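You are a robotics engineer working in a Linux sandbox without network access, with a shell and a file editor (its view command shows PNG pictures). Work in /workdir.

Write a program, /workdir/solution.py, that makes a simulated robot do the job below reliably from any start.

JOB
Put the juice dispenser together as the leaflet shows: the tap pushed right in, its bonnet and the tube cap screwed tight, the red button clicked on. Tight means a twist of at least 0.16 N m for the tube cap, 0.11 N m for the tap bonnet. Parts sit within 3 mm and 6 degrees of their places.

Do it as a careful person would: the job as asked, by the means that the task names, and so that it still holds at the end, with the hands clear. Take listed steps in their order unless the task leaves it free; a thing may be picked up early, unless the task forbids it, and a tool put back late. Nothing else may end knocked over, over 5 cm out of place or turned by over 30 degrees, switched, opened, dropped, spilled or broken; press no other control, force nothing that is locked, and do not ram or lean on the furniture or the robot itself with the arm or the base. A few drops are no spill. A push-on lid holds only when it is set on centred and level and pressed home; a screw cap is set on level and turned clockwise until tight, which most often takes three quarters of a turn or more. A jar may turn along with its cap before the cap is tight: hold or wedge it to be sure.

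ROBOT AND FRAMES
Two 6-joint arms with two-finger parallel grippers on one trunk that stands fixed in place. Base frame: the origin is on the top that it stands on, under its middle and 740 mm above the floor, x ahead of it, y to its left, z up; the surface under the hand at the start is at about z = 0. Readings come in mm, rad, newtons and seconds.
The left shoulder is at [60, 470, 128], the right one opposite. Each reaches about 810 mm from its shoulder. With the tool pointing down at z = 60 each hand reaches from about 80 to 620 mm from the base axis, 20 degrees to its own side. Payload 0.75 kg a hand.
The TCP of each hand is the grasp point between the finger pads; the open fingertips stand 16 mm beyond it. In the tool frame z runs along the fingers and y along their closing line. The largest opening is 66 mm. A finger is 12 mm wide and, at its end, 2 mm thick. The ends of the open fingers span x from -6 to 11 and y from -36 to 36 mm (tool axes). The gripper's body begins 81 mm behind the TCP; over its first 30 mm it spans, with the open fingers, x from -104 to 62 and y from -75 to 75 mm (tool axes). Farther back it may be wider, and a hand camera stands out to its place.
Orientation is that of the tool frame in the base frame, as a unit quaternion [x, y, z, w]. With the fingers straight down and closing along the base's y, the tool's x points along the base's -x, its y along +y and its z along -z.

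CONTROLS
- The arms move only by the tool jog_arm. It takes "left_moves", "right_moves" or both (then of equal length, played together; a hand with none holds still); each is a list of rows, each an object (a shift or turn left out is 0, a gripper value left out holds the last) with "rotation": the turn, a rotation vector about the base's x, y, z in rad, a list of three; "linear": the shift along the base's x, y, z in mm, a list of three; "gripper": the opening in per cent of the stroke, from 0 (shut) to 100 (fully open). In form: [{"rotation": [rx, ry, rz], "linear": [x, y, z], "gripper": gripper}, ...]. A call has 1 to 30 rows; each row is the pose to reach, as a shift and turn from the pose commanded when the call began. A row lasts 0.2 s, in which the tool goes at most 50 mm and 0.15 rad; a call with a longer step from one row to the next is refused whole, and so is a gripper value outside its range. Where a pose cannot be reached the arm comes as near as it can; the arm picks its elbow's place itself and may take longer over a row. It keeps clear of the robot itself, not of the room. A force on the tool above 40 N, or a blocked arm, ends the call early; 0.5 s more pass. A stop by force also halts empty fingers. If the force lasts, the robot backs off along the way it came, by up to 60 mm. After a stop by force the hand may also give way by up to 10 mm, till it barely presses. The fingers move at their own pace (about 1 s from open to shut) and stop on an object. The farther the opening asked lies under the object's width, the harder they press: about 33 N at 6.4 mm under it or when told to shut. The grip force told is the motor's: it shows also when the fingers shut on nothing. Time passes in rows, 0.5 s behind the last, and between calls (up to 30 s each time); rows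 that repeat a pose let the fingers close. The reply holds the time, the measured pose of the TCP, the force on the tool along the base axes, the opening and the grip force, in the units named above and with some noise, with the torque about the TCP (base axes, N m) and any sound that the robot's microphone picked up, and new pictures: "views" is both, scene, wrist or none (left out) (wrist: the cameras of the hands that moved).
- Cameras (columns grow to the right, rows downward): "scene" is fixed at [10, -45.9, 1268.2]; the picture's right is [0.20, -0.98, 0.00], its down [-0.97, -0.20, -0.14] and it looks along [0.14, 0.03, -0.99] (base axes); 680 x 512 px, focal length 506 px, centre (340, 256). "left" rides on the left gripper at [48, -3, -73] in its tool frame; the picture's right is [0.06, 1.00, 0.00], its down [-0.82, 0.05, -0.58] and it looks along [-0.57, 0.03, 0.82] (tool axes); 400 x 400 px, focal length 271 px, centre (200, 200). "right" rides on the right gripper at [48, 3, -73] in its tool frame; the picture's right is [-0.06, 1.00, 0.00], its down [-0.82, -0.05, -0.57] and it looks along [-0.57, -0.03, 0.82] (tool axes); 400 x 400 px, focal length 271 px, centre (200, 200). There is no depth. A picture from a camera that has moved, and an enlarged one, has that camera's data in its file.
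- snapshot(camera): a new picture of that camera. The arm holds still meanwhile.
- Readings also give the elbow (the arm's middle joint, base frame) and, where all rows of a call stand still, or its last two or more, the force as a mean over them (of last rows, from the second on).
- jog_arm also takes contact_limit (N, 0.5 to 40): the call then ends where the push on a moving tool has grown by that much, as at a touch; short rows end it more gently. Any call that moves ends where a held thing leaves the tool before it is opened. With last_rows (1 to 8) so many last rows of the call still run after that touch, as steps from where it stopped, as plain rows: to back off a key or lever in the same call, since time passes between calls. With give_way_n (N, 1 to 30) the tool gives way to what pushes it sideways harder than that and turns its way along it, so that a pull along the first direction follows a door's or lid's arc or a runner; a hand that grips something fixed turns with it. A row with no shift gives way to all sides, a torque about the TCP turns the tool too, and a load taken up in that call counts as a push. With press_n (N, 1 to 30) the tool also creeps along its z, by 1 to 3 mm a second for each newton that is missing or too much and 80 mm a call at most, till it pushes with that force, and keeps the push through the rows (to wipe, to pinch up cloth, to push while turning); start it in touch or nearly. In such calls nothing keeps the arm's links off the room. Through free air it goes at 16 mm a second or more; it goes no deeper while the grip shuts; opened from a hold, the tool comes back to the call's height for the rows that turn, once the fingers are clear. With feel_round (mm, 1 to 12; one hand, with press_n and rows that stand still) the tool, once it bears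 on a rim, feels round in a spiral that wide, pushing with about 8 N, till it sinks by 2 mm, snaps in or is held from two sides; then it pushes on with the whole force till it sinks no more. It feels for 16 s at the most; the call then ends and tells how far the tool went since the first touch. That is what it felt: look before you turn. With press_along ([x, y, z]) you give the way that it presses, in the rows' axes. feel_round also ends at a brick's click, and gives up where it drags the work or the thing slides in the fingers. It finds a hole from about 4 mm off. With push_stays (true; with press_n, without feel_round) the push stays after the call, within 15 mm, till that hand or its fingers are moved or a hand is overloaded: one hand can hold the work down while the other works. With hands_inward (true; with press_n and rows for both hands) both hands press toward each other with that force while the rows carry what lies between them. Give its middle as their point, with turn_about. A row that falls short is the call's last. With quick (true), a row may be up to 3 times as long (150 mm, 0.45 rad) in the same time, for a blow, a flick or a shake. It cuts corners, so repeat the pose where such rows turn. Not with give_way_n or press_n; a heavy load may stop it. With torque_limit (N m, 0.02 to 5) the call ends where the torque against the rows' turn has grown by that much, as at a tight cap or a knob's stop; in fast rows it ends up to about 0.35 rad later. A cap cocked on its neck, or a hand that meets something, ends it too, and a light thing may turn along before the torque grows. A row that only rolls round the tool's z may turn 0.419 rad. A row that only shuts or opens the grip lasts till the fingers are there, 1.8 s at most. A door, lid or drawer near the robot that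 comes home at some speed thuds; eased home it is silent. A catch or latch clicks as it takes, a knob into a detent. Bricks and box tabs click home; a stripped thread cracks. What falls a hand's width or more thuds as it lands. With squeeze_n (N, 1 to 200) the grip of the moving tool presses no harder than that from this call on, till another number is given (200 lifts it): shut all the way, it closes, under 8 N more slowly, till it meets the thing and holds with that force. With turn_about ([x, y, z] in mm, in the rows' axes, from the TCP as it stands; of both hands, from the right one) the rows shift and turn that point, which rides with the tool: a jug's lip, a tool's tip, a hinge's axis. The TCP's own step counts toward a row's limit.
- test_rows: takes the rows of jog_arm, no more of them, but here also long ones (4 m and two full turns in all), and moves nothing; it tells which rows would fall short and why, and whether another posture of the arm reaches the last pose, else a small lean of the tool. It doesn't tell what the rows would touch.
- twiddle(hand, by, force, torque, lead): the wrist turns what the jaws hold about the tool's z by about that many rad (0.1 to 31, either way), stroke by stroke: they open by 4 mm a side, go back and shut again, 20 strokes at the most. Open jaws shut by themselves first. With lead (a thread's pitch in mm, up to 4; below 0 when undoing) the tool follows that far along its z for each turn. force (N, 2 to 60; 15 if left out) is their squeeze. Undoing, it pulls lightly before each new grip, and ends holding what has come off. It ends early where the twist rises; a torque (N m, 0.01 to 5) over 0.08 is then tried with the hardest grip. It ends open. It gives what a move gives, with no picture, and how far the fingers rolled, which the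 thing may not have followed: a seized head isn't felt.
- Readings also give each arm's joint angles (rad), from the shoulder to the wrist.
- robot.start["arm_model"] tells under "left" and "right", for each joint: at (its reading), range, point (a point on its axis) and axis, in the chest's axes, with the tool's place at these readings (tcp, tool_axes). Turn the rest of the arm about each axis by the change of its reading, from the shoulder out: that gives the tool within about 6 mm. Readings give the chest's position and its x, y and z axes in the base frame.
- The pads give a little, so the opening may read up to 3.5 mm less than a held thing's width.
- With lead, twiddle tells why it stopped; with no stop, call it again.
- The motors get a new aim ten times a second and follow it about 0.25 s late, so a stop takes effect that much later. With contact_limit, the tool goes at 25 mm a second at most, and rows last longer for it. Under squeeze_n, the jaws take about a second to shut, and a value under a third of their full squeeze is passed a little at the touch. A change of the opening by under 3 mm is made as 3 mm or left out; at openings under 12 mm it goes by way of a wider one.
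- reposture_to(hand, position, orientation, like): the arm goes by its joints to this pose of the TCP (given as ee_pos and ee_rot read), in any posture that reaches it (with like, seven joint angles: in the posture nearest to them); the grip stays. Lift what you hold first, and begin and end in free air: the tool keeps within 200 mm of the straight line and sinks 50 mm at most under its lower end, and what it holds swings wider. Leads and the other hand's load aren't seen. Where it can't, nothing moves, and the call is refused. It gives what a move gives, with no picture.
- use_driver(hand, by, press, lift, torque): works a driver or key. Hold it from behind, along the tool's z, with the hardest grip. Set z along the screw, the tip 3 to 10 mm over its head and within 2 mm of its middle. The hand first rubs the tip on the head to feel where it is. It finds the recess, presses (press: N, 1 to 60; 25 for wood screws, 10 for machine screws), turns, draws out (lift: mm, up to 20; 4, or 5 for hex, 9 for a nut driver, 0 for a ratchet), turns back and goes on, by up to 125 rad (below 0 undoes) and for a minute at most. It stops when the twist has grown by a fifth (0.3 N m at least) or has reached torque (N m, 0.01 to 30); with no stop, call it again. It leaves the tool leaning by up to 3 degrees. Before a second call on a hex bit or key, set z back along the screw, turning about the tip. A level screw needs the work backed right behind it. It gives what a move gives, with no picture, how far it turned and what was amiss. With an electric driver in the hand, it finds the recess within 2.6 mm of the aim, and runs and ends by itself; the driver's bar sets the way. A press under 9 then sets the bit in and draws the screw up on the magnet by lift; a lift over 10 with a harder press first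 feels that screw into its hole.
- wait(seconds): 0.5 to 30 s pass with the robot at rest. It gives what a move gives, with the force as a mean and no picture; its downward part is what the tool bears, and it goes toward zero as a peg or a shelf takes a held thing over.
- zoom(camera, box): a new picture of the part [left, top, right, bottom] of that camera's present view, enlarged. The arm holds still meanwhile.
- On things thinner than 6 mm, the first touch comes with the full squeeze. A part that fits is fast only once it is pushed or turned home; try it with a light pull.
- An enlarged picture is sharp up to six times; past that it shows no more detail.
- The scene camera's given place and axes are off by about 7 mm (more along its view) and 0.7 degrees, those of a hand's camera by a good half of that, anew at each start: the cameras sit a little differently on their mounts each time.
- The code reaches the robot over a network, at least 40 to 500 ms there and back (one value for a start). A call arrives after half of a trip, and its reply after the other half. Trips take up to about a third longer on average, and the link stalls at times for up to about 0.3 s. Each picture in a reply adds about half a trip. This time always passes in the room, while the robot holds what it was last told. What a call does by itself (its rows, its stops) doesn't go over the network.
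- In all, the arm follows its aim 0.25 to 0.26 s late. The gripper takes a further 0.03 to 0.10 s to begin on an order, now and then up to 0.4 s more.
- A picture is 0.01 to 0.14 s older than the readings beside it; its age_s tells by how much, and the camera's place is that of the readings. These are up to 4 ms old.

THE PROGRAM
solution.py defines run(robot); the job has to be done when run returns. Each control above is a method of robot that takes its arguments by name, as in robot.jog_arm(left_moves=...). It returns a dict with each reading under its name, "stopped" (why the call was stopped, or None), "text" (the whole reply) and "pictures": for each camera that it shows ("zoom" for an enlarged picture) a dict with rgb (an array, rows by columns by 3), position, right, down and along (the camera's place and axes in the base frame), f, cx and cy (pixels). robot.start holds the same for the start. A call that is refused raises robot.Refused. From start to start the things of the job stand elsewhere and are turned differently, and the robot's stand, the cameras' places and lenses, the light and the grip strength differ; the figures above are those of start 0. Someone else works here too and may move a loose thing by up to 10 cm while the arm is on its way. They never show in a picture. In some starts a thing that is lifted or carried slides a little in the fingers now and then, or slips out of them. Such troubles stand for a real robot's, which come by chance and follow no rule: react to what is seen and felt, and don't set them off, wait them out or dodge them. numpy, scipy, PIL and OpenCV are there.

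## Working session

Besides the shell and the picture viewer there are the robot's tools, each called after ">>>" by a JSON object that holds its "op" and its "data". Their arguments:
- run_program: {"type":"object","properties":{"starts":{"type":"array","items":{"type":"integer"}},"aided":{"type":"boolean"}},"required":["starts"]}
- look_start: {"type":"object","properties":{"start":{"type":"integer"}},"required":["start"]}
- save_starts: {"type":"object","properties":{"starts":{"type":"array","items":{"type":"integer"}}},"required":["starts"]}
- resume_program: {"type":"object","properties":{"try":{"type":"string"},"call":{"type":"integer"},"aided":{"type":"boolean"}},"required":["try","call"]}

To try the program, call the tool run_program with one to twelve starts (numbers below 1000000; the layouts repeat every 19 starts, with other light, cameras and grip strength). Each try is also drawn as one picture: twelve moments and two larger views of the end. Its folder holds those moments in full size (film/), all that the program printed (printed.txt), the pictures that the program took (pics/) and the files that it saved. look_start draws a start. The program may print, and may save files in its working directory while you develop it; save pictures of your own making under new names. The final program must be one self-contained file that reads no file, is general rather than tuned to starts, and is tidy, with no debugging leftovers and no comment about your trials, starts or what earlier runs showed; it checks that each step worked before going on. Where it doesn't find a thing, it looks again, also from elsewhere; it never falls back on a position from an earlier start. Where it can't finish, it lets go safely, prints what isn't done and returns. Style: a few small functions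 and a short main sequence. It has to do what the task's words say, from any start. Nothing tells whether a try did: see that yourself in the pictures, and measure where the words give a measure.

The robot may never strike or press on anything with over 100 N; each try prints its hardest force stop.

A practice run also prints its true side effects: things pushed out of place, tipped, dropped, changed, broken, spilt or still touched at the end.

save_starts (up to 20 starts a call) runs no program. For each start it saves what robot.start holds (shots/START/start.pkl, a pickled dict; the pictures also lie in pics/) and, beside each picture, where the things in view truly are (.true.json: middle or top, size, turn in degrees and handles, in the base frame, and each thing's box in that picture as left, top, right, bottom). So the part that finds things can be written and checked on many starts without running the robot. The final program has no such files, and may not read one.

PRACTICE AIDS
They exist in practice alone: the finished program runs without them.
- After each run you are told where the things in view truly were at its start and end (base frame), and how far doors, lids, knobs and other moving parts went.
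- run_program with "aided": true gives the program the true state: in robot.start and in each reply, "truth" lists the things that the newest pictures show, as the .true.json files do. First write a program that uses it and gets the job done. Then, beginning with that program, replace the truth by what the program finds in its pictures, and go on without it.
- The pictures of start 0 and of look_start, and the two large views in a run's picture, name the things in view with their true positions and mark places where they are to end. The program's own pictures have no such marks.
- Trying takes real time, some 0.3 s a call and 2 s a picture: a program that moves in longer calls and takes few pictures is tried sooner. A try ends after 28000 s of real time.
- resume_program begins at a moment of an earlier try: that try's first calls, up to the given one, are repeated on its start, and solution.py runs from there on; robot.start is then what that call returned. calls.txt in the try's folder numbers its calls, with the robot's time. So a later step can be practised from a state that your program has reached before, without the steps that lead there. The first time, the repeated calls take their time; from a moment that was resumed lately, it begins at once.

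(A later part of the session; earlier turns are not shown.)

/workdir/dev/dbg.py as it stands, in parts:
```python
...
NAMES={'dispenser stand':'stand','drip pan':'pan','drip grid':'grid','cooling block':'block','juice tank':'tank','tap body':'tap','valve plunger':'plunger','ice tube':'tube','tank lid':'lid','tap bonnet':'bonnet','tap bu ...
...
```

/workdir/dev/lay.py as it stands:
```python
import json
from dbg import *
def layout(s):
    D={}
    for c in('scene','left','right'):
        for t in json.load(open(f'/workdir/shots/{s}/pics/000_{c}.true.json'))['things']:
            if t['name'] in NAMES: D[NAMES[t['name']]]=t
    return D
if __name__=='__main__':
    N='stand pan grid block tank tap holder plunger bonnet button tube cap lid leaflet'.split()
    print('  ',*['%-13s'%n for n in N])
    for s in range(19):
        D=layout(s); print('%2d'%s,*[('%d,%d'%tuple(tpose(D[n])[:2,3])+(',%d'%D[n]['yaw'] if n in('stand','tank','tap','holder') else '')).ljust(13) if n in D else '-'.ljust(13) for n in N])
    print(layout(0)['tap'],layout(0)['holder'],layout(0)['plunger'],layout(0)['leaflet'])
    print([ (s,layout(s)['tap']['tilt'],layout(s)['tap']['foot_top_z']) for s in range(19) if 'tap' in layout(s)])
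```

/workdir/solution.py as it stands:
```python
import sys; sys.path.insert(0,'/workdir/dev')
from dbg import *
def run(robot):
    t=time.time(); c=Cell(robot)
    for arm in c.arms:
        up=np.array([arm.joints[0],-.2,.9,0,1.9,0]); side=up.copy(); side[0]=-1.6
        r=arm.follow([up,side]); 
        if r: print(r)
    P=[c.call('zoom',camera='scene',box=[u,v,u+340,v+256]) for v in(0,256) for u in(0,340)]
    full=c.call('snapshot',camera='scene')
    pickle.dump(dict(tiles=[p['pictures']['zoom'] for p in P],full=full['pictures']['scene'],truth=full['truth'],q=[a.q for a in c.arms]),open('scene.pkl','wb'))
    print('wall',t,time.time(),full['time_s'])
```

>>> {"op": "run_program", "data": {"starts": [19,20,21,22,23,24,25,26,27,28], "aided": true}}

```text
start 19: the program crashed; ended at 19 s after 9 calls; force stops 0; side effects: none; picture: runs/063_start19/film.png
truly, at the start (base frame, mm): dispenser stand middle [343.0, -10.0, 74.0], turned 88.0 degrees; drip pan middle [176.0, 210.0, 8.0], turned 147.0 degrees; drip grid middle [243.0, 354.0, 11.0], turned 5.0 degrees; cooling block middle [270.0, 510.0, 11.0], turned -48.0 degrees; juice tank middle [421.0, 207.0, 60.0], turned -122.0 degrees; tap body middle [289.0, -359.0, 12.0], turned 2.0 degrees; valve plunger middle [185.0, -282.0, 35.0], turned -72.0 degrees; ice tube middle [451.0, -146.0, 60.0], turned 159.0 degrees; tank lid middle [441.0, -294.0, 24.0], turned -85.0 degrees; tap bonnet middle [121.0, 9.0, 8.0], turned -121.0 degrees; tube cap middle [308.0, -145.0, 8.0], turned -84.0 degrees; tap holder middle [194.0, -242.0, 14.0], turned -72.0 degrees; leaflet middle [629.0, -338.0, 133.0], turned -91.0 degrees
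truly, at the end (base frame, mm): dispenser stand middle [343.0, -10.0, 74.0], turned 88.0 degrees; drip pan middle [176.0, 210.0, 8.0], turned 147.0 degrees; drip grid middle [243.0, 354.0, 11.0], turned 5.0 degrees; cooling block middle [270.0, 510.0, 11.0], turned -48.0 degrees; juice tank middle [421.0, 207.0, 60.0], turned -122.0 degrees; tap body middle [289.0, -359.0, 12.0], turned 2.0 degrees; valve plunger middle [185.0, -282.0, 35.0], turned -72.0 degrees; ice tube middle [451.0, -146.0, 60.0], turned 159.0 degrees; tank lid middle [441.0, -294.0, 24.0], turned -85.0 degrees; tap bonnet middle [121.0, 9.0, 8.0], turned -121.0 degrees; tap button middle [350.0, -421.0, 8.0], turned 14.0 degrees; tube cap middle [308.0, -145.0, 8.0], turned -84.0 degrees
Traceback (most recent call last):
  File "solution.py", line 12, in run
    print('wall',t,time.time(),full['time_s'])
                               ~~~~^^^^^^^^^^
KeyError: 'time_s'

start 20: the program crashed; ended at 17 s after 9 calls; force stops 0; side effects: none; picture: runs/063_start20/film.png
truly, at the start (base frame, mm): dispenser stand middle [365.0, -35.0, 74.0], turned -77.0 degrees; drip pan middle [178.0, -92.0, 8.0], turned -72.0 degrees; drip grid middle [167.0, 119.0, 11.0], turned 57.0 degrees; cooling block middle [127.0, 285.0, 11.0], turned 170.0 degrees; juice tank middle [380.0, 291.0, 60.0], turned 95.0 degrees; tap body middle [178.0, -371.0, 12.0], turned 89.0 degrees; valve plunger middle [249.0, -340.0, 35.0], turned -90.0 degrees; ice tube middle [410.0, -193.0, 60.0], turned -65.0 degrees; tank lid middle [418.0, -359.0, 24.0], turned 101.0 degrees; tap bonnet middle [278.0, -176.0, 8.0], turned -70.0 degrees; tap button middle [98.0, -336.0, 8.0], turned -157.0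 degrees; tube cap middle [340.0, -190.0, 8.0], turned -90.0 degrees; tap holder middle [270.0, -305.0, 14.0], turned -90.0 degrees; leaflet middle [624.0, -321.0, 133.0], turned -90.0 degrees
truly, at the end (base frame, mm): dispenser stand middle [365.0, -35.0, 74.0], turned -77.0 degrees; drip pan middle [178.0, -92.0, 8.0], turned -72.0 degrees; drip grid middle [167.0, 119.0, 11.0], turned 57.0 degrees; cooling block middle [127.0, 285.0, 11.0], turned 170.0 degrees; juice tank middle [380.0, 291.0, 60.0], turned 95.0 degrees; tap body middle [178.0, -371.0, 12.0], turned 89.0 degrees; valve plunger middle [249.0, -340.0, 35.0], turned -90.0 degrees; ice tube middle [410.0, -193.0, 60.0], turned -65.0 degrees; tank lid middle [418.0, -359.0, 24.0], turned 101.0 degrees; tap bonnet middle [278.0, -176.0, 8.0], turned -70.0 degrees; tap button middle [98.0, -336.0, 8.0], turned -157.0 degrees; tube cap middle [340.0, -190.0, 8.0], turned -90.0 degrees
Traceback (most recent call last):
  File "solution.py", line 12, in run
    print('wall',t,time.time(),full['time_s'])
                               ~~~~^^^^^^^^^^
KeyError: 'time_s'

start 21: the program crashed; ended at 20 s after 9 calls; force stops 0; side effects: none; picture: runs/063_start21/film.png
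truly, at the start (base frame, mm): dispenser stand middle [373.0, 45.0, 74.0], turned 95.0 degrees; drip pan middle [213.0, 259.0, 8.0], turned -30.0 degrees; drip grid middle [426.0, 453.0, 11.0], turned 128.0 degrees; cooling block middle [275.0, 420.0, 11.0], turned 26.0 degrees; juice tank middle [425.0, 252.0, 60.0], turned 43.0 degrees; tap body middle [75.0, -295.0, 12.0], turned -84.0 degrees; valve plunger middle [179.0, -186.0, 35.0], turned -94.0 degrees; ice tube middle [469.0, -140.0, 60.0], turned 11.0 degrees; tank lid middle [392.0, -323.0, 24.0], turned -11.0 degrees; tap bonnet middle [309.0, -100.0, 8.0], turned 16.0 degrees; tube cap middle [397.0, -89.0, 8.0], turned 92.0 degrees; tap holder middle [202.0, -152.0, 14.0], turned -94.0 degrees; leaflet middle [619.0, -216.0, 133.0], turned -88.0 degrees
truly, at the end (base frame, mm): dispenser stand middle [373.0, 45.0, 74.0], turned 95.0 degrees; drip pan middle [213.0, 259.0, 8.0], turned -30.0 degrees; drip grid middle [426.0, 453.0, 11.0], turned 128.0 degrees; cooling block middle [275.0, 420.0, 11.0], turned 26.0 degrees; juice tank middle [425.0, 252.0, 60.0], turned 43.0 degrees; tap body middle [75.0, -295.0, 12.0], turned -84.0 degrees; valve plunger middle [179.0, -186.0, 35.0], turned -94.0 degrees; ice tube middle [469.0, -140.0, 60.0], turned 11.0 degrees; tank lid middle [392.0, -323.0, 24.0], turned -11.0 degrees; tap bonnet middle [309.0, -100.0, 8.0], turned 16.0 degrees; tap button middle [250.0, -328.0, 8.0], turned -68.0 degrees; tube cap middle [397.0, -89.0, 8.0], turned 92.0 degrees
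Traceback (most recent call last):
  File "solution.py", line 12, in run
    print('wall',t,time.time(),full['time_s'])
                               ~~~~^^^^^^^^^^
KeyError: 'time_s'

start 22: the program crashed; ended at 20 s after 9 calls; force stops 0; side effects: none; picture: runs/063_start22/film.png
truly, at the start (base frame, mm): dispenser stand middle [339.0, 8.0, 74.0], turned 96.0 degrees; drip pan middle [345.0, 457.0, 8.0], turned 34.0 degrees; drip grid middle [269.0, 258.0, 11.0], turned 147.0 degrees; cooling block middle [218.0, 457.0, 11.0], turned 135.0 degrees; juice tank middle [517.0, 222.0, 60.0], turned 47.0 degrees; tap body middle [86.0, -99.0, 12.0], turned -109.0 degrees; valve plunger middle [247.0, -249.0, 35.0], turned -85.0 degrees; ice tube middle [440.0, -158.0, 60.0], turned -175.0 degrees; tank lid middle [396.0, -374.0, 24.0], turned -4.0 degrees; tap bonnet middle [170.0, -170.0, 8.0], turned -52.0 degrees; tap button middle [154.0, -333.0, 8.0], turned 81.0 degrees; tube cap middle [387.0, -258.0, 8.0], turned -176.0 degrees; tap holder middle [265.0, -213.0, 14.0], turned -85.0 degrees; leaflet middle [629.0, -250.0, 133.0], turned -90.0 degrees
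truly, at the end (base frame, mm): dispenser stand middle [339.0, 8.0, 74.0], turned 96.0 degrees; drip pan middle [345.0, 457.0, 8.0], turned 34.0 degrees; drip grid middle [269.0, 258.0, 11.0], turned 147.0 degrees; cooling block middle [218.0, 457.0, 11.0], turned 135.0 degrees; juice tank middle [517.0, 222.0, 60.0], turned 47.0 degrees; tap body middle [86.0, -99.0, 12.0], turned -109.0 degrees; valve plunger middle [247.0, -249.0, 35.0], turned -85.0 degrees; ice tube middle [440.0, -158.0, 60.0], turned -175.0 degrees; tank lid middle [396.0, -374.0, 24.0], turned -4.0 degrees; tap bonnet middle [170.0, -170.0, 8.0], turned -52.0 degrees; tap button middle [154.0, -333.0, 8.0], turned 81.0 degrees; tube cap middle [387.0, -258.0, 8.0], turned -176.0 degrees
Traceback (most recent call last):
  File "solution.py", line 12, in run
    print('wall',t,time.time(),full['time_s'])
                               ~~~~^^^^^^^^^^
KeyError: 'time_s'

start 23: the program crashed; ended at 19 s after 9 calls; force stops 0; side effects: none; picture: runs/063_start23/film.png
truly, at the start (base frame, mm): dispenser stand middle [368.0, -1.0, 74.0], turned -88.0 degrees; drip pan middle [385.0, 203.0, 8.0], turned 166.0 degrees; drip grid middle [227.0, 157.0, 11.0], turned 66.0 degrees; cooling block middle [277.0, 345.0, 11.0], turned -179.0 degrees; juice tank middle [602.0, 241.0, 60.0], turned 60.0 degrees; tap body middle [175.0, -40.0, 12.0], turned -152.0 degrees; valve plunger middle [221.0, -271.0, 35.0], turned -77.0 degrees; ice tube middle [456.0, -172.0, 60.0], turned -8.0 degrees; tank lid middle [398.0, -418.0, 24.0], turned 69.0 degrees; tap bonnet middle [331.0, -133.0, 8.0], turned 47.0 degrees; tap button middle [165.0, -341.0, 8.0], turned 96.0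 degrees; tube cap middle [338.0, -248.0, 8.0], turned 111.0 degrees; tap holder middle [234.0, -232.0, 14.0], turned -77.0 degrees; leaflet middle [629.0, -280.0, 133.0], turned -90.0 degrees
truly, at the end (base frame, mm): dispenser stand middle [368.0, -1.0, 74.0], turned -88.0 degrees; drip pan middle [385.0, 203.0, 8.0], turned 166.0 degrees; drip grid middle [227.0, 157.0, 11.0], turned 66.0 degrees; cooling block middle [277.0, 345.0, 11.0], turned -179.0 degrees; juice tank middle [602.0, 241.0, 60.0], turned 60.0 degrees; tap body middle [175.0, -40.0, 12.0], turned -152.0 degrees; valve plunger middle [221.0, -271.0, 35.0], turned -77.0 degrees; ice tube middle [456.0, -172.0, 60.0], turned -8.0 degrees; tank lid middle [398.0, -418.0, 24.0], turned 69.0 degrees; tap bonnet middle [331.0, -133.0, 8.0], turned 47.0 degrees; tap button middle [165.0, -341.0, 8.0], turned 96.0 degrees; tube cap middle [338.0, -248.0, 8.0], turned 111.0 degrees
Traceback (most recent call last):
  File "solution.py", line 12, in run
    print('wall',t,time.time(),full['time_s'])
                               ~~~~^^^^^^^^^^
KeyError: 'time_s'

start 24: the program crashed; ended at 18 s after 9 calls; force stops 0; side effects: none; picture: runs/063_start24/film.png
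truly, at the start (base frame, mm): dispenser stand middle [384.0, 0.0, 74.0], turned -87.0 degrees; drip pan middle [146.0, 101.0, 8.0], turned 57.0 degrees; drip grid middle [179.0, 314.0, 11.0], turned 144.0 degrees; cooling block middle [450.0, 429.0, 11.0], turned 3.0 degrees; juice tank middle [413.0, 243.0, 60.0], turned 47.0 degrees; tap body middle [277.0, -440.0, 12.0], turned -134.0 degrees; valve plunger middle [270.0, -291.0, 35.0], turned -79.0 degrees; ice tube middle [423.0, -146.0, 60.0], turned -16.0 degrees; tank lid middle [433.0, -276.0, 24.0], turned -87.0 degrees; tap bonnet middle [211.0, -121.0, 8.0], turned -15.0 degrees; tap button middle [86.0, -204.0, 8.0], turned 114.0 degrees; tube cap middle [327.0, -131.0, 8.0], turned -19.0 degrees; tap holder middle [284.0, -252.0, 14.0], turned -79.0 degrees; leaflet middle [619.0, -336.0, 133.0], turned -89.0 degrees
truly, at the end (base frame, mm): dispenser stand middle [384.0, 0.0, 74.0], turned -87.0 degrees; drip pan middle [146.0, 101.0, 8.0], turned 57.0 degrees; drip grid middle [179.0, 314.0, 11.0], turned 144.0 degrees; cooling block middle [450.0, 429.0, 11.0], turned 3.0 degrees; juice tank middle [413.0, 243.0, 60.0], turned 47.0 degrees; tap body middle [277.0, -440.0, 12.0], turned -134.0 degrees; valve plunger middle [270.0, -291.0, 35.0], turned -79.0 degrees; ice tube middle [423.0, -146.0, 60.0], turned -16.0 degrees; tank lid middle [433.0, -276.0, 24.0], turned -87.0 degrees; tap bonnet middle [211.0, -121.0, 8.0], turned -15.0 degrees; tap button middle [86.0, -204.0, 8.0], turned 114.0 degrees; tube cap middle [327.0, -131.0, 8.0], turned -19.0 degrees
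Traceback (most recent call last):
  File "solution.py", line 12, in run
    print('wall',t,time.time(),full['time_s'])
                               ~~~~^^^^^^^^^^
KeyError: 'time_s'

start 25: the program crashed; ended at 18 s after 9 calls; force stops 0; side effects: none; picture: runs/063_start25/film.png
truly, at the start (base frame, mm): dispenser stand middle [375.0, -4.0, 74.0], turned -79.0 degrees; drip pan middle [200.0, 200.0, 8.0], turned -69.0 degrees; drip grid middle [447.0, 391.0, 11.0], turned 180.0 degrees; cooling block middle [233.0, 351.0, 11.0], turned -156.0 degrees; juice tank middle [532.0, 216.0, 60.0], turned 139.0 degrees; tap body middle [282.0, -165.0, 12.0], turned -162.0 degrees; valve plunger middle [191.0, -297.0, 35.0], turned -91.0 degrees; ice tube middle [429.0, -166.0, 60.0], turned -76.0 degrees; tank lid middle [370.0, -319.0, 24.0], turned 90.0 degrees; tap bonnet middle [198.0, -127.0, 8.0], turned 69.0 degrees; tap button middle [173.0, -385.0, 8.0], turned 147.0 degrees; tube cap middle [354.0, -155.0, 8.0], turned -79.0 degrees; tap holder middle [213.0, -262.0, 14.0], turned -91.0 degrees; leaflet middle [627.0, -265.0, 133.0], turned -91.0 degrees
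truly, at the end (base frame, mm): dispenser stand middle [375.0, -4.0, 74.0], turned -79.0 degrees; drip pan middle [200.0, 200.0, 8.0], turned -69.0 degrees; drip grid middle [447.0, 391.0, 11.0], turned 180.0 degrees; cooling block middle [233.0, 351.0, 11.0], turned -156.0 degrees; juice tank middle [532.0, 216.0, 60.0], turned 139.0 degrees; tap body middle [282.0, -165.0, 12.0], turned -162.0 degrees; valve plunger middle [191.0, -297.0, 35.0], turned -91.0 degrees; ice tube middle [429.0, -166.0, 60.0], turned -76.0 degrees; tank lid middle [370.0, -319.0, 24.0], turned 90.0 degrees; tap bonnet middle [198.0, -127.0, 8.0], turned 69.0 degrees; tube cap middle [354.0, -155.0, 8.0], turned -79.0 degrees
Traceback (most recent call last):
  File "solution.py", line 12, in run
    print('wall',t,time.time(),full['time_s'])
                               ~~~~^^^^^^^^^^
KeyError: 'time_s'

start 26: the program crashed; ended at 14 s after 8 calls; force stops 0; side effects: none; picture: runs/063_start26/film.png
truly, at the start (base frame, mm): dispenser stand middle [285.0, -23.0, 74.0], turned 87.0 degrees; drip pan middle [302.0, 156.0, 8.0], turned -53.0 degrees; drip grid middle [153.0, 356.0, 11.0], turned -97.0 degrees; cooling block middle [79.0, 166.0, 11.0], turned -172.0 degrees; juice tank middle [363.0, 329.0, 60.0], turned -54.0 degrees; tap body middle [44.0, -154.0, 12.0], turned 56.0 degrees; valve plunger middle [205.0, -348.0, 35.0], turned -93.0 degrees; ice tube middle [483.0, -41.0, 60.0], turned 28.0 degrees; tank lid middle [367.0, -323.0, 24.0], turned 78.0 degrees; tap bonnet middle [167.0, -177.0, 8.0], turned -76.0 degrees; tap button middle [244.0, -478.0, 8.0], turned 111.0 degrees; tube cap middle [359.0, -176.0, 8.0], turned -59.0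 degrees; tap holder middle [227.0, -314.0, 14.0], turned -93.0 degrees; leaflet middle [575.0, -320.0, 133.0], turned -92.0 degrees
truly, at the end (base frame, mm): dispenser stand middle [285.0, -23.0, 74.0], turned 87.0 degrees; drip pan middle [302.0, 156.0, 8.0], turned -53.0 degrees; drip grid middle [153.0, 356.0, 11.0], turned -97.0 degrees; cooling block middle [79.0, 166.0, 11.0], turned -172.0 degrees; juice tank middle [363.0, 329.0, 60.0], turned -54.0 degrees; tap body middle [44.0, -154.0, 12.0], turned 56.0 degrees; valve plunger middle [205.0, -348.0, 35.0], turned -93.0 degrees; ice tube middle [483.0, -41.0, 60.0], turned 28.0 degrees; tank lid middle [367.0, -323.0, 24.0], turned 78.0 degrees; tap bonnet middle [167.0, -177.0, 8.0], turned -76.0 degrees; tap button middle [244.0, -478.0, 8.0], turned 111.0 degrees; tube cap middle [359.0, -176.0, 8.0], turned -59.0 degrees
Traceback (most recent call last):
  File "solution.py", line 12, in run
    print('wall',t,time.time(),full['time_s'])
                               ~~~~^^^^^^^^^^
KeyError: 'time_s'

start 27: the program crashed; ended at 20 s after 9 calls; force stops 0; side effects: none; picture: runs/063_start27/film.png
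truly, at the start (base frame, mm): dispenser stand middle [387.0, -1.0, 74.0], turned -92.0 degrees; drip pan middle [230.0, 147.0, 8.0], turned -90.0 degrees; drip grid middle [375.0, 187.0, 11.0], turned 0.0 degrees; cooling block middle [255.0, 479.0, 11.0], turned 39.0 degrees; juice tank middle [524.0, 222.0, 60.0], turned 177.0 degrees; tap body middle [57.0, -245.0, 12.0], turned -13.0 degrees; valve plunger middle [254.0, -345.0, 35.0], turned -86.0 degrees; ice tube middle [440.0, -129.0, 60.0], turned -34.0 degrees; tank lid middle [420.0, -281.0, 24.0], turned -79.0 degrees; tap bonnet middle [81.0, -106.0, 8.0], turned 111.0 degrees; tap button middle [184.0, -347.0, 8.0], turned -151.0 degrees; tube cap middle [260.0, -176.0, 8.0], turned 144.0 degrees; tap holder middle [272.0, -309.0, 14.0], turned -86.0 degrees; leaflet middle [627.0, -260.0, 133.0], turned -90.0 degrees
truly, at the end (base frame, mm): dispenser stand middle [387.0, -1.0, 74.0], turned -92.0 degrees; drip pan middle [230.0, 147.0, 8.0], turned -90.0 degrees; drip grid middle [375.0, 187.0, 11.0], turned 0.0 degrees; cooling block middle [255.0, 479.0, 11.0], turned 39.0 degrees; juice tank middle [524.0, 222.0, 60.0], turned 177.0 degrees; tap body middle [57.0, -245.0, 12.0], turned -13.0 degrees; valve plunger middle [254.0, -345.0, 35.0], turned -86.0 degrees; ice tube middle [440.0, -129.0, 60.0], turned -34.0 degrees; tank lid middle [420.0, -281.0, 24.0], turned -79.0 degrees; tap bonnet middle [81.0, -106.0, 8.0], turned 111.0 degrees; tap button middle [184.0, -347.0, 8.0], turned -151.0 degrees; tube cap middle [260.0, -176.0, 8.0], turned 144.0 degrees
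Traceback (most recent call last):
  File "solution.py", line 12, in run
    print('wall',t,time.time(),full['time_s'])
                               ~~~~^^^^^^^^^^
KeyError: 'time_s'

start 28: the program crashed; ended at 13 s after 7 calls; force stops 0; side effects: none; picture: runs/063_start28/film.png
truly, at the start (base frame, mm): dispenser stand middle [295.0, -62.0, 74.0], turned -89.0 degrees; drip pan middle [46.0, 238.0, 8.0], turned 130.0 degrees; drip grid middle [105.0, 54.0, 11.0], turned 44.0 degrees; cooling block middle [336.0, 100.0, 11.0], turned -166.0 degrees; juice tank middle [494.0, 173.0, 60.0], turned 16.0 degrees; tap body middle [194.0, -188.0, 12.0], turned -42.0 degrees; valve plunger middle [180.0, -340.0, 35.0], turned -98.0 degrees; ice tube middle [378.0, -204.0, 60.0], turned -68.0 degrees; tank lid middle [362.0, -339.0, 24.0], turned -29.0 degrees; tap bonnet middle [67.0, -216.0, 8.0], turned -176.0 degrees; tap button middle [63.0, -315.0, 8.0], turned -7.0 degrees; tube cap middle [303.0, -183.0, 8.0], turned -98.0 degrees; leaflet middle [579.0, -330.0, 133.0], turned -90.0 degrees; tap holder middle [205.0, -308.0, 14.0], turned -98.0 degrees
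truly, at the end (base frame, mm): dispenser stand middle [295.0, -62.0, 74.0], turned -89.0 degrees; drip pan middle [46.0, 238.0, 8.0], turned 130.0 degrees; drip grid middle [105.0, 54.0, 11.0], turned 44.0 degrees; cooling block middle [336.0, 100.0, 11.0], turned -166.0 degrees; juice tank middle [494.0, 173.0, 60.0], turned 16.0 degrees; tap body middle [194.0, -188.0, 12.0], turned -42.0 degrees; valve plunger middle [180.0, -340.0, 35.0], turned -98.0 degrees; ice tube middle [378.0, -204.0, 60.0], turned -68.0 degrees; tank lid middle [362.0, -339.0, 24.0], turned -29.0 degrees; tap bonnet middle [67.0, -216.0, 8.0], turned -176.0 degrees; tap button middle [63.0, -315.0, 8.0], turned -7.0 degrees; tube cap middle [303.0, -183.0, 8.0], turned -98.0 degrees
Traceback (most recent call last):
  File "solution.py", line 12, in run
    print('wall',t,time.time(),full['time_s'])
                               ~~~~^^^^^^^^^^
KeyError: 'time_s'
```

```bash
cd /workdir; sed -i "s/,full\['time_s'\])/)/" solution.py; ls -l --time-style=full-iso runs/063*/scene.pkl | awk '{print $7,$9}'
```

```text
01:46:15.446774017 runs/063_start19/scene.pkl
01:46:12.538773911 runs/063_start20/scene.pkl
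01:46:29.583117725 runs/063_start21/scene.pkl
01:46:38.176428683 runs/063_start22/scene.pkl
01:46:15.688719753 runs/063_start23/scene.pkl
01:46:24.954774365 runs/063_start24/scene.pkl
01:46:15.494774019 runs/063_start25/scene.pkl
01:46:25.874774398 runs/063_start26/scene.pkl
01:46:29.824285431 runs/063_start27/scene.pkl
01:46:33.223109618 runs/063_start28/scene.pkl
```

>>> {"op": "run_program", "data": {"starts": [29,30,31,32,33,34,35,36,37], "aided": true}}

```text
start 29: the program ran to its end; ended at 18 s after 9 calls; force stops 0; side effects: none; picture: runs/064_start29/film.png
truly, at the start (base frame, mm): dispenser stand middle [342.0, -38.0, 74.0], turned -85.0 degrees; drip pan middle [171.0, 253.0, 8.0], turned 3.0 degrees; drip grid middle [520.0, 299.0, 11.0], turned -17.0 degrees; cooling block middle [277.0, 350.0, 11.0], turned -90.0 degrees; juice tank middle [510.0, 147.0, 60.0], turned 103.0 degrees; tap body middle [67.0, -215.0, 12.0], turned 126.0 degrees; valve plunger middle [210.0, -364.0, 35.0], turned -94.0 degrees; ice tube middle [423.0, -222.0, 60.0], turned 61.0 degrees; tank lid middle [367.0, -341.0, 24.0], turned -86.0 degrees; tap bonnet middle [158.0, -68.0, 8.0], turned 113.0 degrees; tap button middle [338.0, -523.0, 8.0], turned 126.0 degrees; tube cap middle [301.0, -215.0, 8.0], turned 5.0 degrees; tap holder middle [233.0, -331.0, 14.0], turned -94.0 degrees; leaflet middle [570.0, -353.0, 133.0], turned -91.0 degrees
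truly, at the end (base frame, mm): dispenser stand middle [342.0, -38.0, 74.0], turned -85.0 degrees; drip pan middle [171.0, 253.0, 8.0], turned 3.0 degrees; drip grid middle [520.0, 299.0, 11.0], turned -17.0 degrees; cooling block middle [277.0, 350.0, 11.0], turned -90.0 degrees; juice tank middle [510.0, 147.0, 60.0], turned 103.0 degrees; tap body middle [67.0, -215.0, 12.0], turned 126.0 degrees; valve plunger middle [210.0, -364.0, 35.0], turned -94.0 degrees; ice tube middle [423.0, -222.0, 60.0], turned 61.0 degrees; tank lid middle [367.0, -341.0, 24.0], turned -86.0 degrees; tap bonnet middle [158.0, -68.0, 8.0], turned 113.0 degrees; tap button middle [338.0, -523.0, 8.0], turned 126.0 degrees; tube cap middle [301.0, -215.0, 8.0], turned 5.0 degrees
wall 1798940858.299815 1798940873.7422993

start 30: the program ran to its end; ended at 22 s after 9 calls; force stops 0; side effects: none; picture: runs/064_start30/film.png
truly, at the start (base frame, mm): dispenser stand middle [350.0, 10.0, 74.0], turned -95.0 degrees; drip pan middle [162.0, 107.0, 8.0], turned 78.0 degrees; drip grid middle [251.0, 210.0, 11.0], turned -19.0 degrees; cooling block middle [137.0, 323.0, 11.0], turned -126.0 degrees; juice tank middle [390.0, 260.0, 60.0], turned -11.0 degrees; tap body middle [190.0, -385.0, 12.0], turned -37.0 degrees; valve plunger middle [259.0, -296.0, 35.0], turned -93.0 degrees; ice tube middle [450.0, -119.0, 60.0], turned -109.0 degrees; tank lid middle [380.0, -450.0, 24.0], turned 178.0 degrees; tap bonnet middle [183.0, -110.0, 8.0], turned 132.0 degrees; tap button middle [136.0, -247.0, 8.0], turned -72.0 degrees; tube cap middle [296.0, -127.0, 8.0], turned -88.0 degrees; tap holder middle [282.0, -262.0, 14.0], turned -93.0 degrees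; leaflet middle [601.0, -291.0, 133.0], turned -88.0 degrees
truly, at the end (base frame, mm): dispenser stand middle [350.0, 10.0, 74.0], turned -95.0 degrees; drip pan middle [162.0, 107.0, 8.0], turned 78.0 degrees; drip grid middle [251.0, 210.0, 11.0], turned -19.0 degrees; cooling block middle [137.0, 323.0, 11.0], turned -126.0 degrees; juice tank middle [390.0, 260.0, 60.0], turned -11.0 degrees; tap body middle [190.0, -385.0, 12.0], turned -37.0 degrees; ice tube middle [450.0, -119.0, 60.0], turned -109.0 degrees; tank lid middle [380.0, -450.0, 24.0], turned 178.0 degrees; tap bonnet middle [183.0, -110.0, 8.0], turned 132.0 degrees; tap button middle [136.0, -247.0, 8.0], turned -72.0 degrees; tube cap middle [296.0, -127.0, 8.0], turned -88.0 degrees
wall 1798940836.8296373 1798940856.3238177

start 31: the program ran to its end; ended at 18 s after 9 calls; force stops 0; side effects: none; picture: runs/064_start31/film.png
truly, at the start (base frame, mm): dispenser stand middle [345.0, 93.0, 74.0], turned 88.0 degrees; drip pan middle [250.0, 311.0, 8.0], turned 145.0 degrees; drip grid middle [282.0, 479.0, 11.0], turned -171.0 degrees; cooling block middle [142.0, 191.0, 11.0], turned -78.0 degrees; juice tank middle [438.0, 293.0, 60.0], turned 2.0 degrees; tap body middle [416.0, -157.0, 12.0], turned 154.0 degrees; valve plunger middle [171.0, -230.0, 35.0], turned -117.0 degrees; ice tube middle [426.0, -77.0, 60.0], turned -87.0 degrees; tank lid middle [374.0, -318.0, 24.0], turned 75.0 degrees; tap bonnet middle [110.0, 40.0, 8.0], turned -8.0 degrees; tap button middle [362.0, -451.0, 8.0], turned 167.0 degrees; tube cap middle [188.0, -55.0, 8.0], turned -123.0 degrees; tap holder middle [206.0, -208.0, 14.0], turned -117.0 degrees;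 leaflet middle [577.0, -213.0, 133.0], turned -91.0 degrees
truly, at the end (base frame, mm): dispenser stand middle [345.0, 93.0, 74.0], turned 88.0 degrees; drip pan middle [250.0, 311.0, 8.0], turned 145.0 degrees; drip grid middle [282.0, 479.0, 11.0], turned -171.0 degrees; cooling block middle [142.0, 191.0, 11.0], turned -78.0 degrees; juice tank middle [438.0, 293.0, 60.0], turned 2.0 degrees; tap body middle [416.0, -157.0, 12.0], turned 154.0 degrees; valve plunger middle [171.0, -230.0, 35.0], turned -117.0 degrees; ice tube middle [426.0, -77.0, 60.0], turned -87.0 degrees; tank lid middle [374.0, -318.0, 24.0], turned 75.0 degrees; tap bonnet middle [110.0, 40.0, 8.0], turned -8.0 degrees; tap button middle [362.0, -451.0, 8.0], turned 167.0 degrees; tube cap middle [188.0, -55.0, 8.0], turned -123.0 degrees
wall 1798940837.4843917 1798940853.1855319

start 32: the program ran to its end; ended at 19 s after 9 calls; force stops 0; side effects: none; picture: runs/064_start32/film.png
truly, at the start (base frame, mm): dispenser stand middle [378.0, -14.0, 74.0], turned 93.0 degrees; drip pan middle [176.0, 165.0, 8.0], turned 58.0 degrees; drip grid middle [301.0, 243.0, 11.0], turned 140.0 degrees; cooling block middle [232.0, 411.0, 11.0], turned 148.0 degrees; juice tank middle [485.0, 171.0, 60.0], turned -108.0 degrees; tap body middle [176.0, -140.0, 12.0], turned -22.0 degrees; valve plunger middle [264.0, -302.0, 35.0], turned -90.0 degrees; ice tube middle [428.0, -131.0, 60.0], turned -85.0 degrees; tank lid middle [432.0, -258.0, 24.0], turned 88.0 degrees; tap bonnet middle [203.0, 23.0, 8.0], turned -137.0 degrees; tap button middle [97.0, -296.0, 8.0], turned 33.0 degrees; tube cap middle [271.0, -153.0, 8.0], turned 67.0 degrees; tap holder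 middle [285.0, -267.0, 14.0], turned -90.0 degrees; leaflet middle [628.0, -300.0, 133.0], turned -89.0 degrees
truly, at the end (base frame, mm): dispenser stand middle [378.0, -14.0, 74.0], turned 93.0 degrees; drip pan middle [176.0, 165.0, 8.0], turned 58.0 degrees; drip grid middle [301.0, 243.0, 11.0], turned 140.0 degrees; cooling block middle [232.0, 411.0, 11.0], turned 148.0 degrees; juice tank middle [485.0, 171.0, 60.0], turned -108.0 degrees; tap body middle [176.0, -140.0, 12.0], turned -22.0 degrees; ice tube middle [428.0, -131.0, 60.0], turned -85.0 degrees; tank lid middle [432.0, -258.0, 24.0], turned 88.0 degrees; tap bonnet middle [203.0, 23.0, 8.0], turned -137.0 degrees; tap button middle [97.0, -296.0, 8.0], turned 33.0 degrees; tube cap middle [271.0, -153.0, 8.0], turned 67.0 degrees
wall 1798940837.009659 1798940853.033824

start 33: the program ran to its end; ended at 17 s after 9 calls; force stops 0; side effects: none; picture: runs/064_start33/film.png
truly, at the start (base frame, mm): dispenser stand middle [269.0, -43.0, 74.0], turned -85.0 degrees; drip pan middle [344.0, 381.0, 8.0], turned -143.0 degrees; drip grid middle [107.0, 125.0, 11.0], turned 68.0 degrees; cooling block middle [223.0, 166.0, 11.0], turned 90.0 degrees; juice tank middle [410.0, 187.0, 60.0], turned 43.0 degrees; tap body middle [68.0, -171.0, 12.0], turned 151.0 degrees; valve plunger middle [201.0, -357.0, 35.0], turned -92.0 degrees; ice tube middle [409.0, -200.0, 60.0], turned -179.0 degrees; tank lid middle [351.0, -351.0, 24.0], turned -2.0 degrees; tap bonnet middle [249.0, -226.0, 8.0], turned -167.0 degrees; tap button middle [331.0, -503.0, 8.0], turned 84.0 degrees; tube cap middle [341.0, -228.0, 8.0], turned -107.0 degrees; tap holder middle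 [223.0, -323.0, 14.0], turned -92.0 degrees; leaflet middle [568.0, -354.0, 133.0], turned -89.0 degrees
truly, at the end (base frame, mm): dispenser stand middle [269.0, -43.0, 74.0], turned -85.0 degrees; drip pan middle [344.0, 381.0, 8.0], turned -143.0 degrees; drip grid middle [107.0, 125.0, 11.0], turned 68.0 degrees; cooling block middle [223.0, 166.0, 11.0], turned 90.0 degrees; juice tank middle [410.0, 187.0, 60.0], turned 43.0 degrees; tap body middle [68.0, -171.0, 12.0], turned 151.0 degrees; valve plunger middle [201.0, -357.0, 35.0], turned -92.0 degrees; ice tube middle [409.0, -200.0, 60.0], turned -179.0 degrees; tank lid middle [351.0, -351.0, 24.0], turned -2.0 degrees; tap bonnet middle [249.0, -226.0, 8.0], turned -167.0 degrees; tap button middle [331.0, -503.0, 8.0], turned 84.0 degrees; tube cap middle [341.0, -228.0, 8.0], turned -107.0 degrees
wall 1798940837.4615026 1798940852.6902037

start 34: the program ran to its end; ended at 19 s after 9 calls; force stops 0; side effects: none; picture: runs/064_start34/film.png
truly, at the start (base frame, mm): dispenser stand middle [306.0, 50.0, 74.0], turned -90.0 degrees; drip pan middle [266.0, 394.0, 8.0], turned -150.0 degrees; drip grid middle [411.0, 516.0, 11.0], turned 132.0 degrees; cooling block middle [4.0, 175.0, 11.0], turned -100.0 degrees; juice tank middle [473.0, 232.0, 60.0], turned -109.0 degrees; tap body middle [124.0, -95.0, 12.0], turned 170.0 degrees; valve plunger middle [204.0, -280.0, 35.0], turned -89.0 degrees; ice tube middle [349.0, -135.0, 60.0], turned 125.0 degrees; tank lid middle [353.0, -271.0, 24.0], turned -87.0 degrees; tap bonnet middle [118.0, -8.0, 8.0], turned 118.0 degrees; tap button middle [12.0, -243.0, 8.0], turned 55.0 degrees; tube cap middle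 [220.0, -87.0, 8.0], turned -173.0 degrees; tap holder middle [225.0, -245.0, 14.0], turned -89.0 degrees; leaflet middle [549.0, -274.0, 133.0], turned -90.0 degrees
truly, at the end (base frame, mm): dispenser stand middle [306.0, 50.0, 74.0], turned -90.0 degrees; drip pan middle [266.0, 394.0, 8.0], turned -150.0 degrees; drip grid middle [411.0, 516.0, 11.0], turned 132.0 degrees; cooling block middle [4.0, 175.0, 11.0], turned -100.0 degrees; juice tank middle [473.0, 232.0, 60.0], turned -109.0 degrees; tap body middle [124.0, -95.0, 12.0], turned 170.0 degrees; valve plunger middle [204.0, -280.0, 35.0], turned -89.0 degrees; ice tube middle [349.0, -135.0, 60.0], turned 125.0 degrees; tank lid middle [353.0, -271.0, 24.0], turned -87.0 degrees; tap bonnet middle [118.0, -8.0, 8.0], turned 118.0 degrees; tap button middle [12.0, -243.0, 8.0], turned 55.0 degrees; tube cap middle [220.0, -87.0, 8.0], turned -173.0 degrees
wall 1798940847.6478415 1798940865.1085227

start 35: the program ran to its end; ended at 19 s after 9 calls; force stops 0; side effects: none; picture: runs/064_start35/film.png
truly, at the start (base frame, mm): dispenser stand middle [215.0, -19.0, 74.0], turned -103.0 degrees; drip pan middle [481.0, 12.0, 8.0], turned -77.0 degrees; drip grid middle [195.0, 153.0, 11.0], turned 150.0 degrees; cooling block middle [174.0, 347.0, 11.0], turned -171.0 degrees; juice tank middle [376.0, 314.0, 60.0], turned -27.0 degrees; tap body middle [366.0, -488.0, 12.0], turned 29.0 degrees; valve plunger middle [135.0, -342.0, 35.0], turned -112.0 degrees; ice tube middle [467.0, -104.0, 60.0], turned -118.0 degrees; tank lid middle [360.0, -320.0, 24.0], turned -101.0 degrees; tap bonnet middle [168.0, -184.0, 8.0], turned 80.0 degrees; tap button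 middle [185.0, -425.0, 8.0], turned -87.0 degrees; tube cap middle [336.0, -194.0, 8.0], turned -1.0 degrees; leaflet middle [564.0, -388.0, 133.0], turned -90.0 degrees; tap holder middle [167.0, -317.0, 14.0], turned -112.0 degrees
truly, at the end (base frame, mm): dispenser stand middle [215.0, -19.0, 74.0], turned -103.0 degrees; drip pan middle [481.0, 12.0, 8.0], turned -77.0 degrees; drip grid middle [195.0, 153.0, 11.0], turned 150.0 degrees; cooling block middle [174.0, 347.0, 11.0], turned -171.0 degrees; juice tank middle [376.0, 314.0, 60.0], turned -27.0 degrees; tap body middle [366.0, -488.0, 12.0], turned 29.0 degrees; valve plunger middle [135.0, -342.0, 35.0], turned -112.0 degrees; ice tube middle [467.0, -104.0, 60.0], turned -118.0 degrees; tank lid middle [360.0, -320.0, 24.0], turned -101.0 degrees; tap bonnet middle [168.0, -184.0, 8.0], turned 80.0 degrees; tap button middle [185.0, -425.0, 8.0], turned -87.0 degrees; tube cap middle [336.0, -194.0, 8.0], turned -1.0 degrees
wall 1798940848.299436 1798940865.7031822

start 36: the program ran to its end; ended at 19 s after 9 calls; force stops 0; side effects: none; picture: runs/064_start36/film.png
truly, at the start (base frame, mm): dispenser stand middle [510.0, 62.0, 74.0], turned -88.0 degrees; drip pan middle [200.0, 231.0, 8.0], turned 42.0 degrees; drip grid middle [155.0, 16.0, 11.0], turned 84.0 degrees; cooling block middle [251.0, 441.0, 11.0], turned -33.0 degrees; juice tank middle [421.0, 279.0, 60.0], turned 141.0 degrees; tap body middle [297.0, 44.0, 12.0], turned -90.0 degrees; valve plunger middle [214.0, -275.0, 35.0], turned -96.0 degrees; ice tube middle [442.0, -169.0, 60.0], turned 143.0 degrees; tank lid middle [368.0, -388.0, 24.0], turned -3.0 degrees; tap bonnet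 middle [176.0, -137.0, 8.0], turned 158.0 degrees; tap button middle [95.0, -332.0, 8.0], turned -142.0 degrees; tube cap middle [332.0, -40.0, 8.0], turned -117.0 degrees; tap holder middle [238.0, -242.0, 14.0], turned -96.0 degrees; leaflet middle [629.0, -280.0, 133.0], turned -90.0 degrees
truly, at the end (base frame, mm): dispenser stand middle [510.0, 62.0, 74.0], turned -88.0 degrees; drip pan middle [200.0, 231.0, 8.0], turned 42.0 degrees; drip grid middle [155.0, 16.0, 11.0], turned 84.0 degrees; cooling block middle [251.0, 441.0, 11.0], turned -33.0 degrees; juice tank middle [421.0, 279.0, 60.0], turned 141.0 degrees; tap body middle [297.0, 44.0, 12.0], turned -90.0 degrees; valve plunger middle [214.0, -275.0, 35.0], turned -96.0 degrees; ice tube middle [442.0, -169.0, 60.0], turned 143.0 degrees; tank lid middle [368.0, -388.0, 24.0], turned -3.0 degrees; tap bonnet middle [176.0, -137.0, 8.0], turned 158.0 degrees; tap button middle [95.0, -332.0, 8.0], turned -142.0 degrees; tube cap middle [332.0, -40.0, 8.0], turned -117.0 degrees
wall 1798940846.8378026 1798940863.6731496

start 37: the program ran to its end; ended at 19 s after 9 calls; force stops 0; side effects: none; picture: runs/064_start37/film.png
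truly, at the start (base frame, mm): dispenser stand middle [379.0, -7.0, 74.0], turned -73.0 degrees; drip pan middle [177.0, -2.0, 8.0], turned 97.0 degrees; drip grid middle [309.0, 251.0, 11.0], turned 103.0 degrees; cooling block middle [166.0, 259.0, 11.0], turned 102.0 degrees; juice tank middle [459.0, 344.0, 60.0], turned 61.0 degrees; tap body middle [246.0, -453.0, 12.0], turned -28.0 degrees; valve plunger middle [249.0, -290.0, 35.0], turned -90.0 degrees; ice tube middle [430.0, -182.0, 60.0], turned -71.0 degrees; tank lid middle [412.0, -371.0, 24.0], turned 177.0 degrees; tap bonnet middle [81.0, -177.0, 8.0], turned -112.0 degrees; tap button middle [174.0, -338.0, 8.0], turned -50.0 degrees; tube cap middle [358.0, -209.0, 8.0], turned 92.0 degrees; tap holder middle [270.0, -255.0, 14.0], turned -90.0 degrees; leaflet middle [629.0, -280.0, 133.0], turned -90.0 degrees
truly, at the end (base frame, mm): dispenser stand middle [379.0, -7.0, 74.0], turned -73.0 degrees; drip pan middle [177.0, -2.0, 8.0], turned 97.0 degrees; drip grid middle [309.0, 251.0, 11.0], turned 103.0 degrees; cooling block middle [166.0, 259.0, 11.0], turned 102.0 degrees; juice tank middle [459.0, 344.0, 60.0], turned 61.0 degrees; tap body middle [246.0, -453.0, 12.0], turned -28.0 degrees; valve plunger middle [249.0, -290.0, 35.0], turned -90.0 degrees; ice tube middle [430.0, -182.0, 60.0], turned -71.0 degrees; tank lid middle [412.0, -371.0, 24.0], turned 177.0 degrees; tap bonnet middle [81.0, -177.0, 8.0], turned -112.0 degrees; tap button middle [174.0, -338.0, 8.0], turned -50.0 degrees; tube cap middle [358.0, -209.0, 8.0], turned 92.0 degrees
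wall 1798940847.3578286 1798940863.6335797
```

```bash
cd /workdir/dev; cat > scenes.py <<'E'
import glob
from dbg import *
from lay import layout
def load(s):
    d=pickle.load(open(glob.glob('/workdir/runs/06[34]_start%d/scene.pkl'%(s+19))[0],'rb')); t=d['tiles']
    p=dict(t[0]); p['rgb']=np.vstack([np.hstack([t[0]['rgb'],t[1]['rgb']]),np.hstack([t[2]['rgb'],t[3]['rgb']])])
    D=layout(s); D.update({NAMES[t['name']]:t for t in d['truth'] if t['name'] in NAMES})
    return p,D,d
if __name__=='__main__':
    p,D,d=load(0); print([(t['rgb'].shape,t['f'],t['cx'],t['cy']) for t in d['tiles']],d['full']['f'],d['full']['cx'])
    ims=[]
    for s in (2,7,14,15,9,4):
        p,D,d=load(s); ims.append(cv2.resize(p['rgb'],(680,512),interpolation=cv2.INTER_AREA))
    cv2.imwrite('/workdir/pics/a.png',np.vstack([np.hstack(ims[:3]),np.hstack(ims[3:])])[...,::-1])
    cv2.imwrite('/workdir/pics/b.png',load(15)[0]['rgb'][...,::-1])
E
python3 scenes.py
```

```text
[((512, 680, 3), 1099.8, 680.0, 512.0), ((512, 680, 3), 1099.8, 0.0, 512.0), ((512, 680, 3), 1099.8, 680.0, 0.0), ((512, 680, 3), 1099.8, 0.0, 0.0)] 549.9 340.0
```

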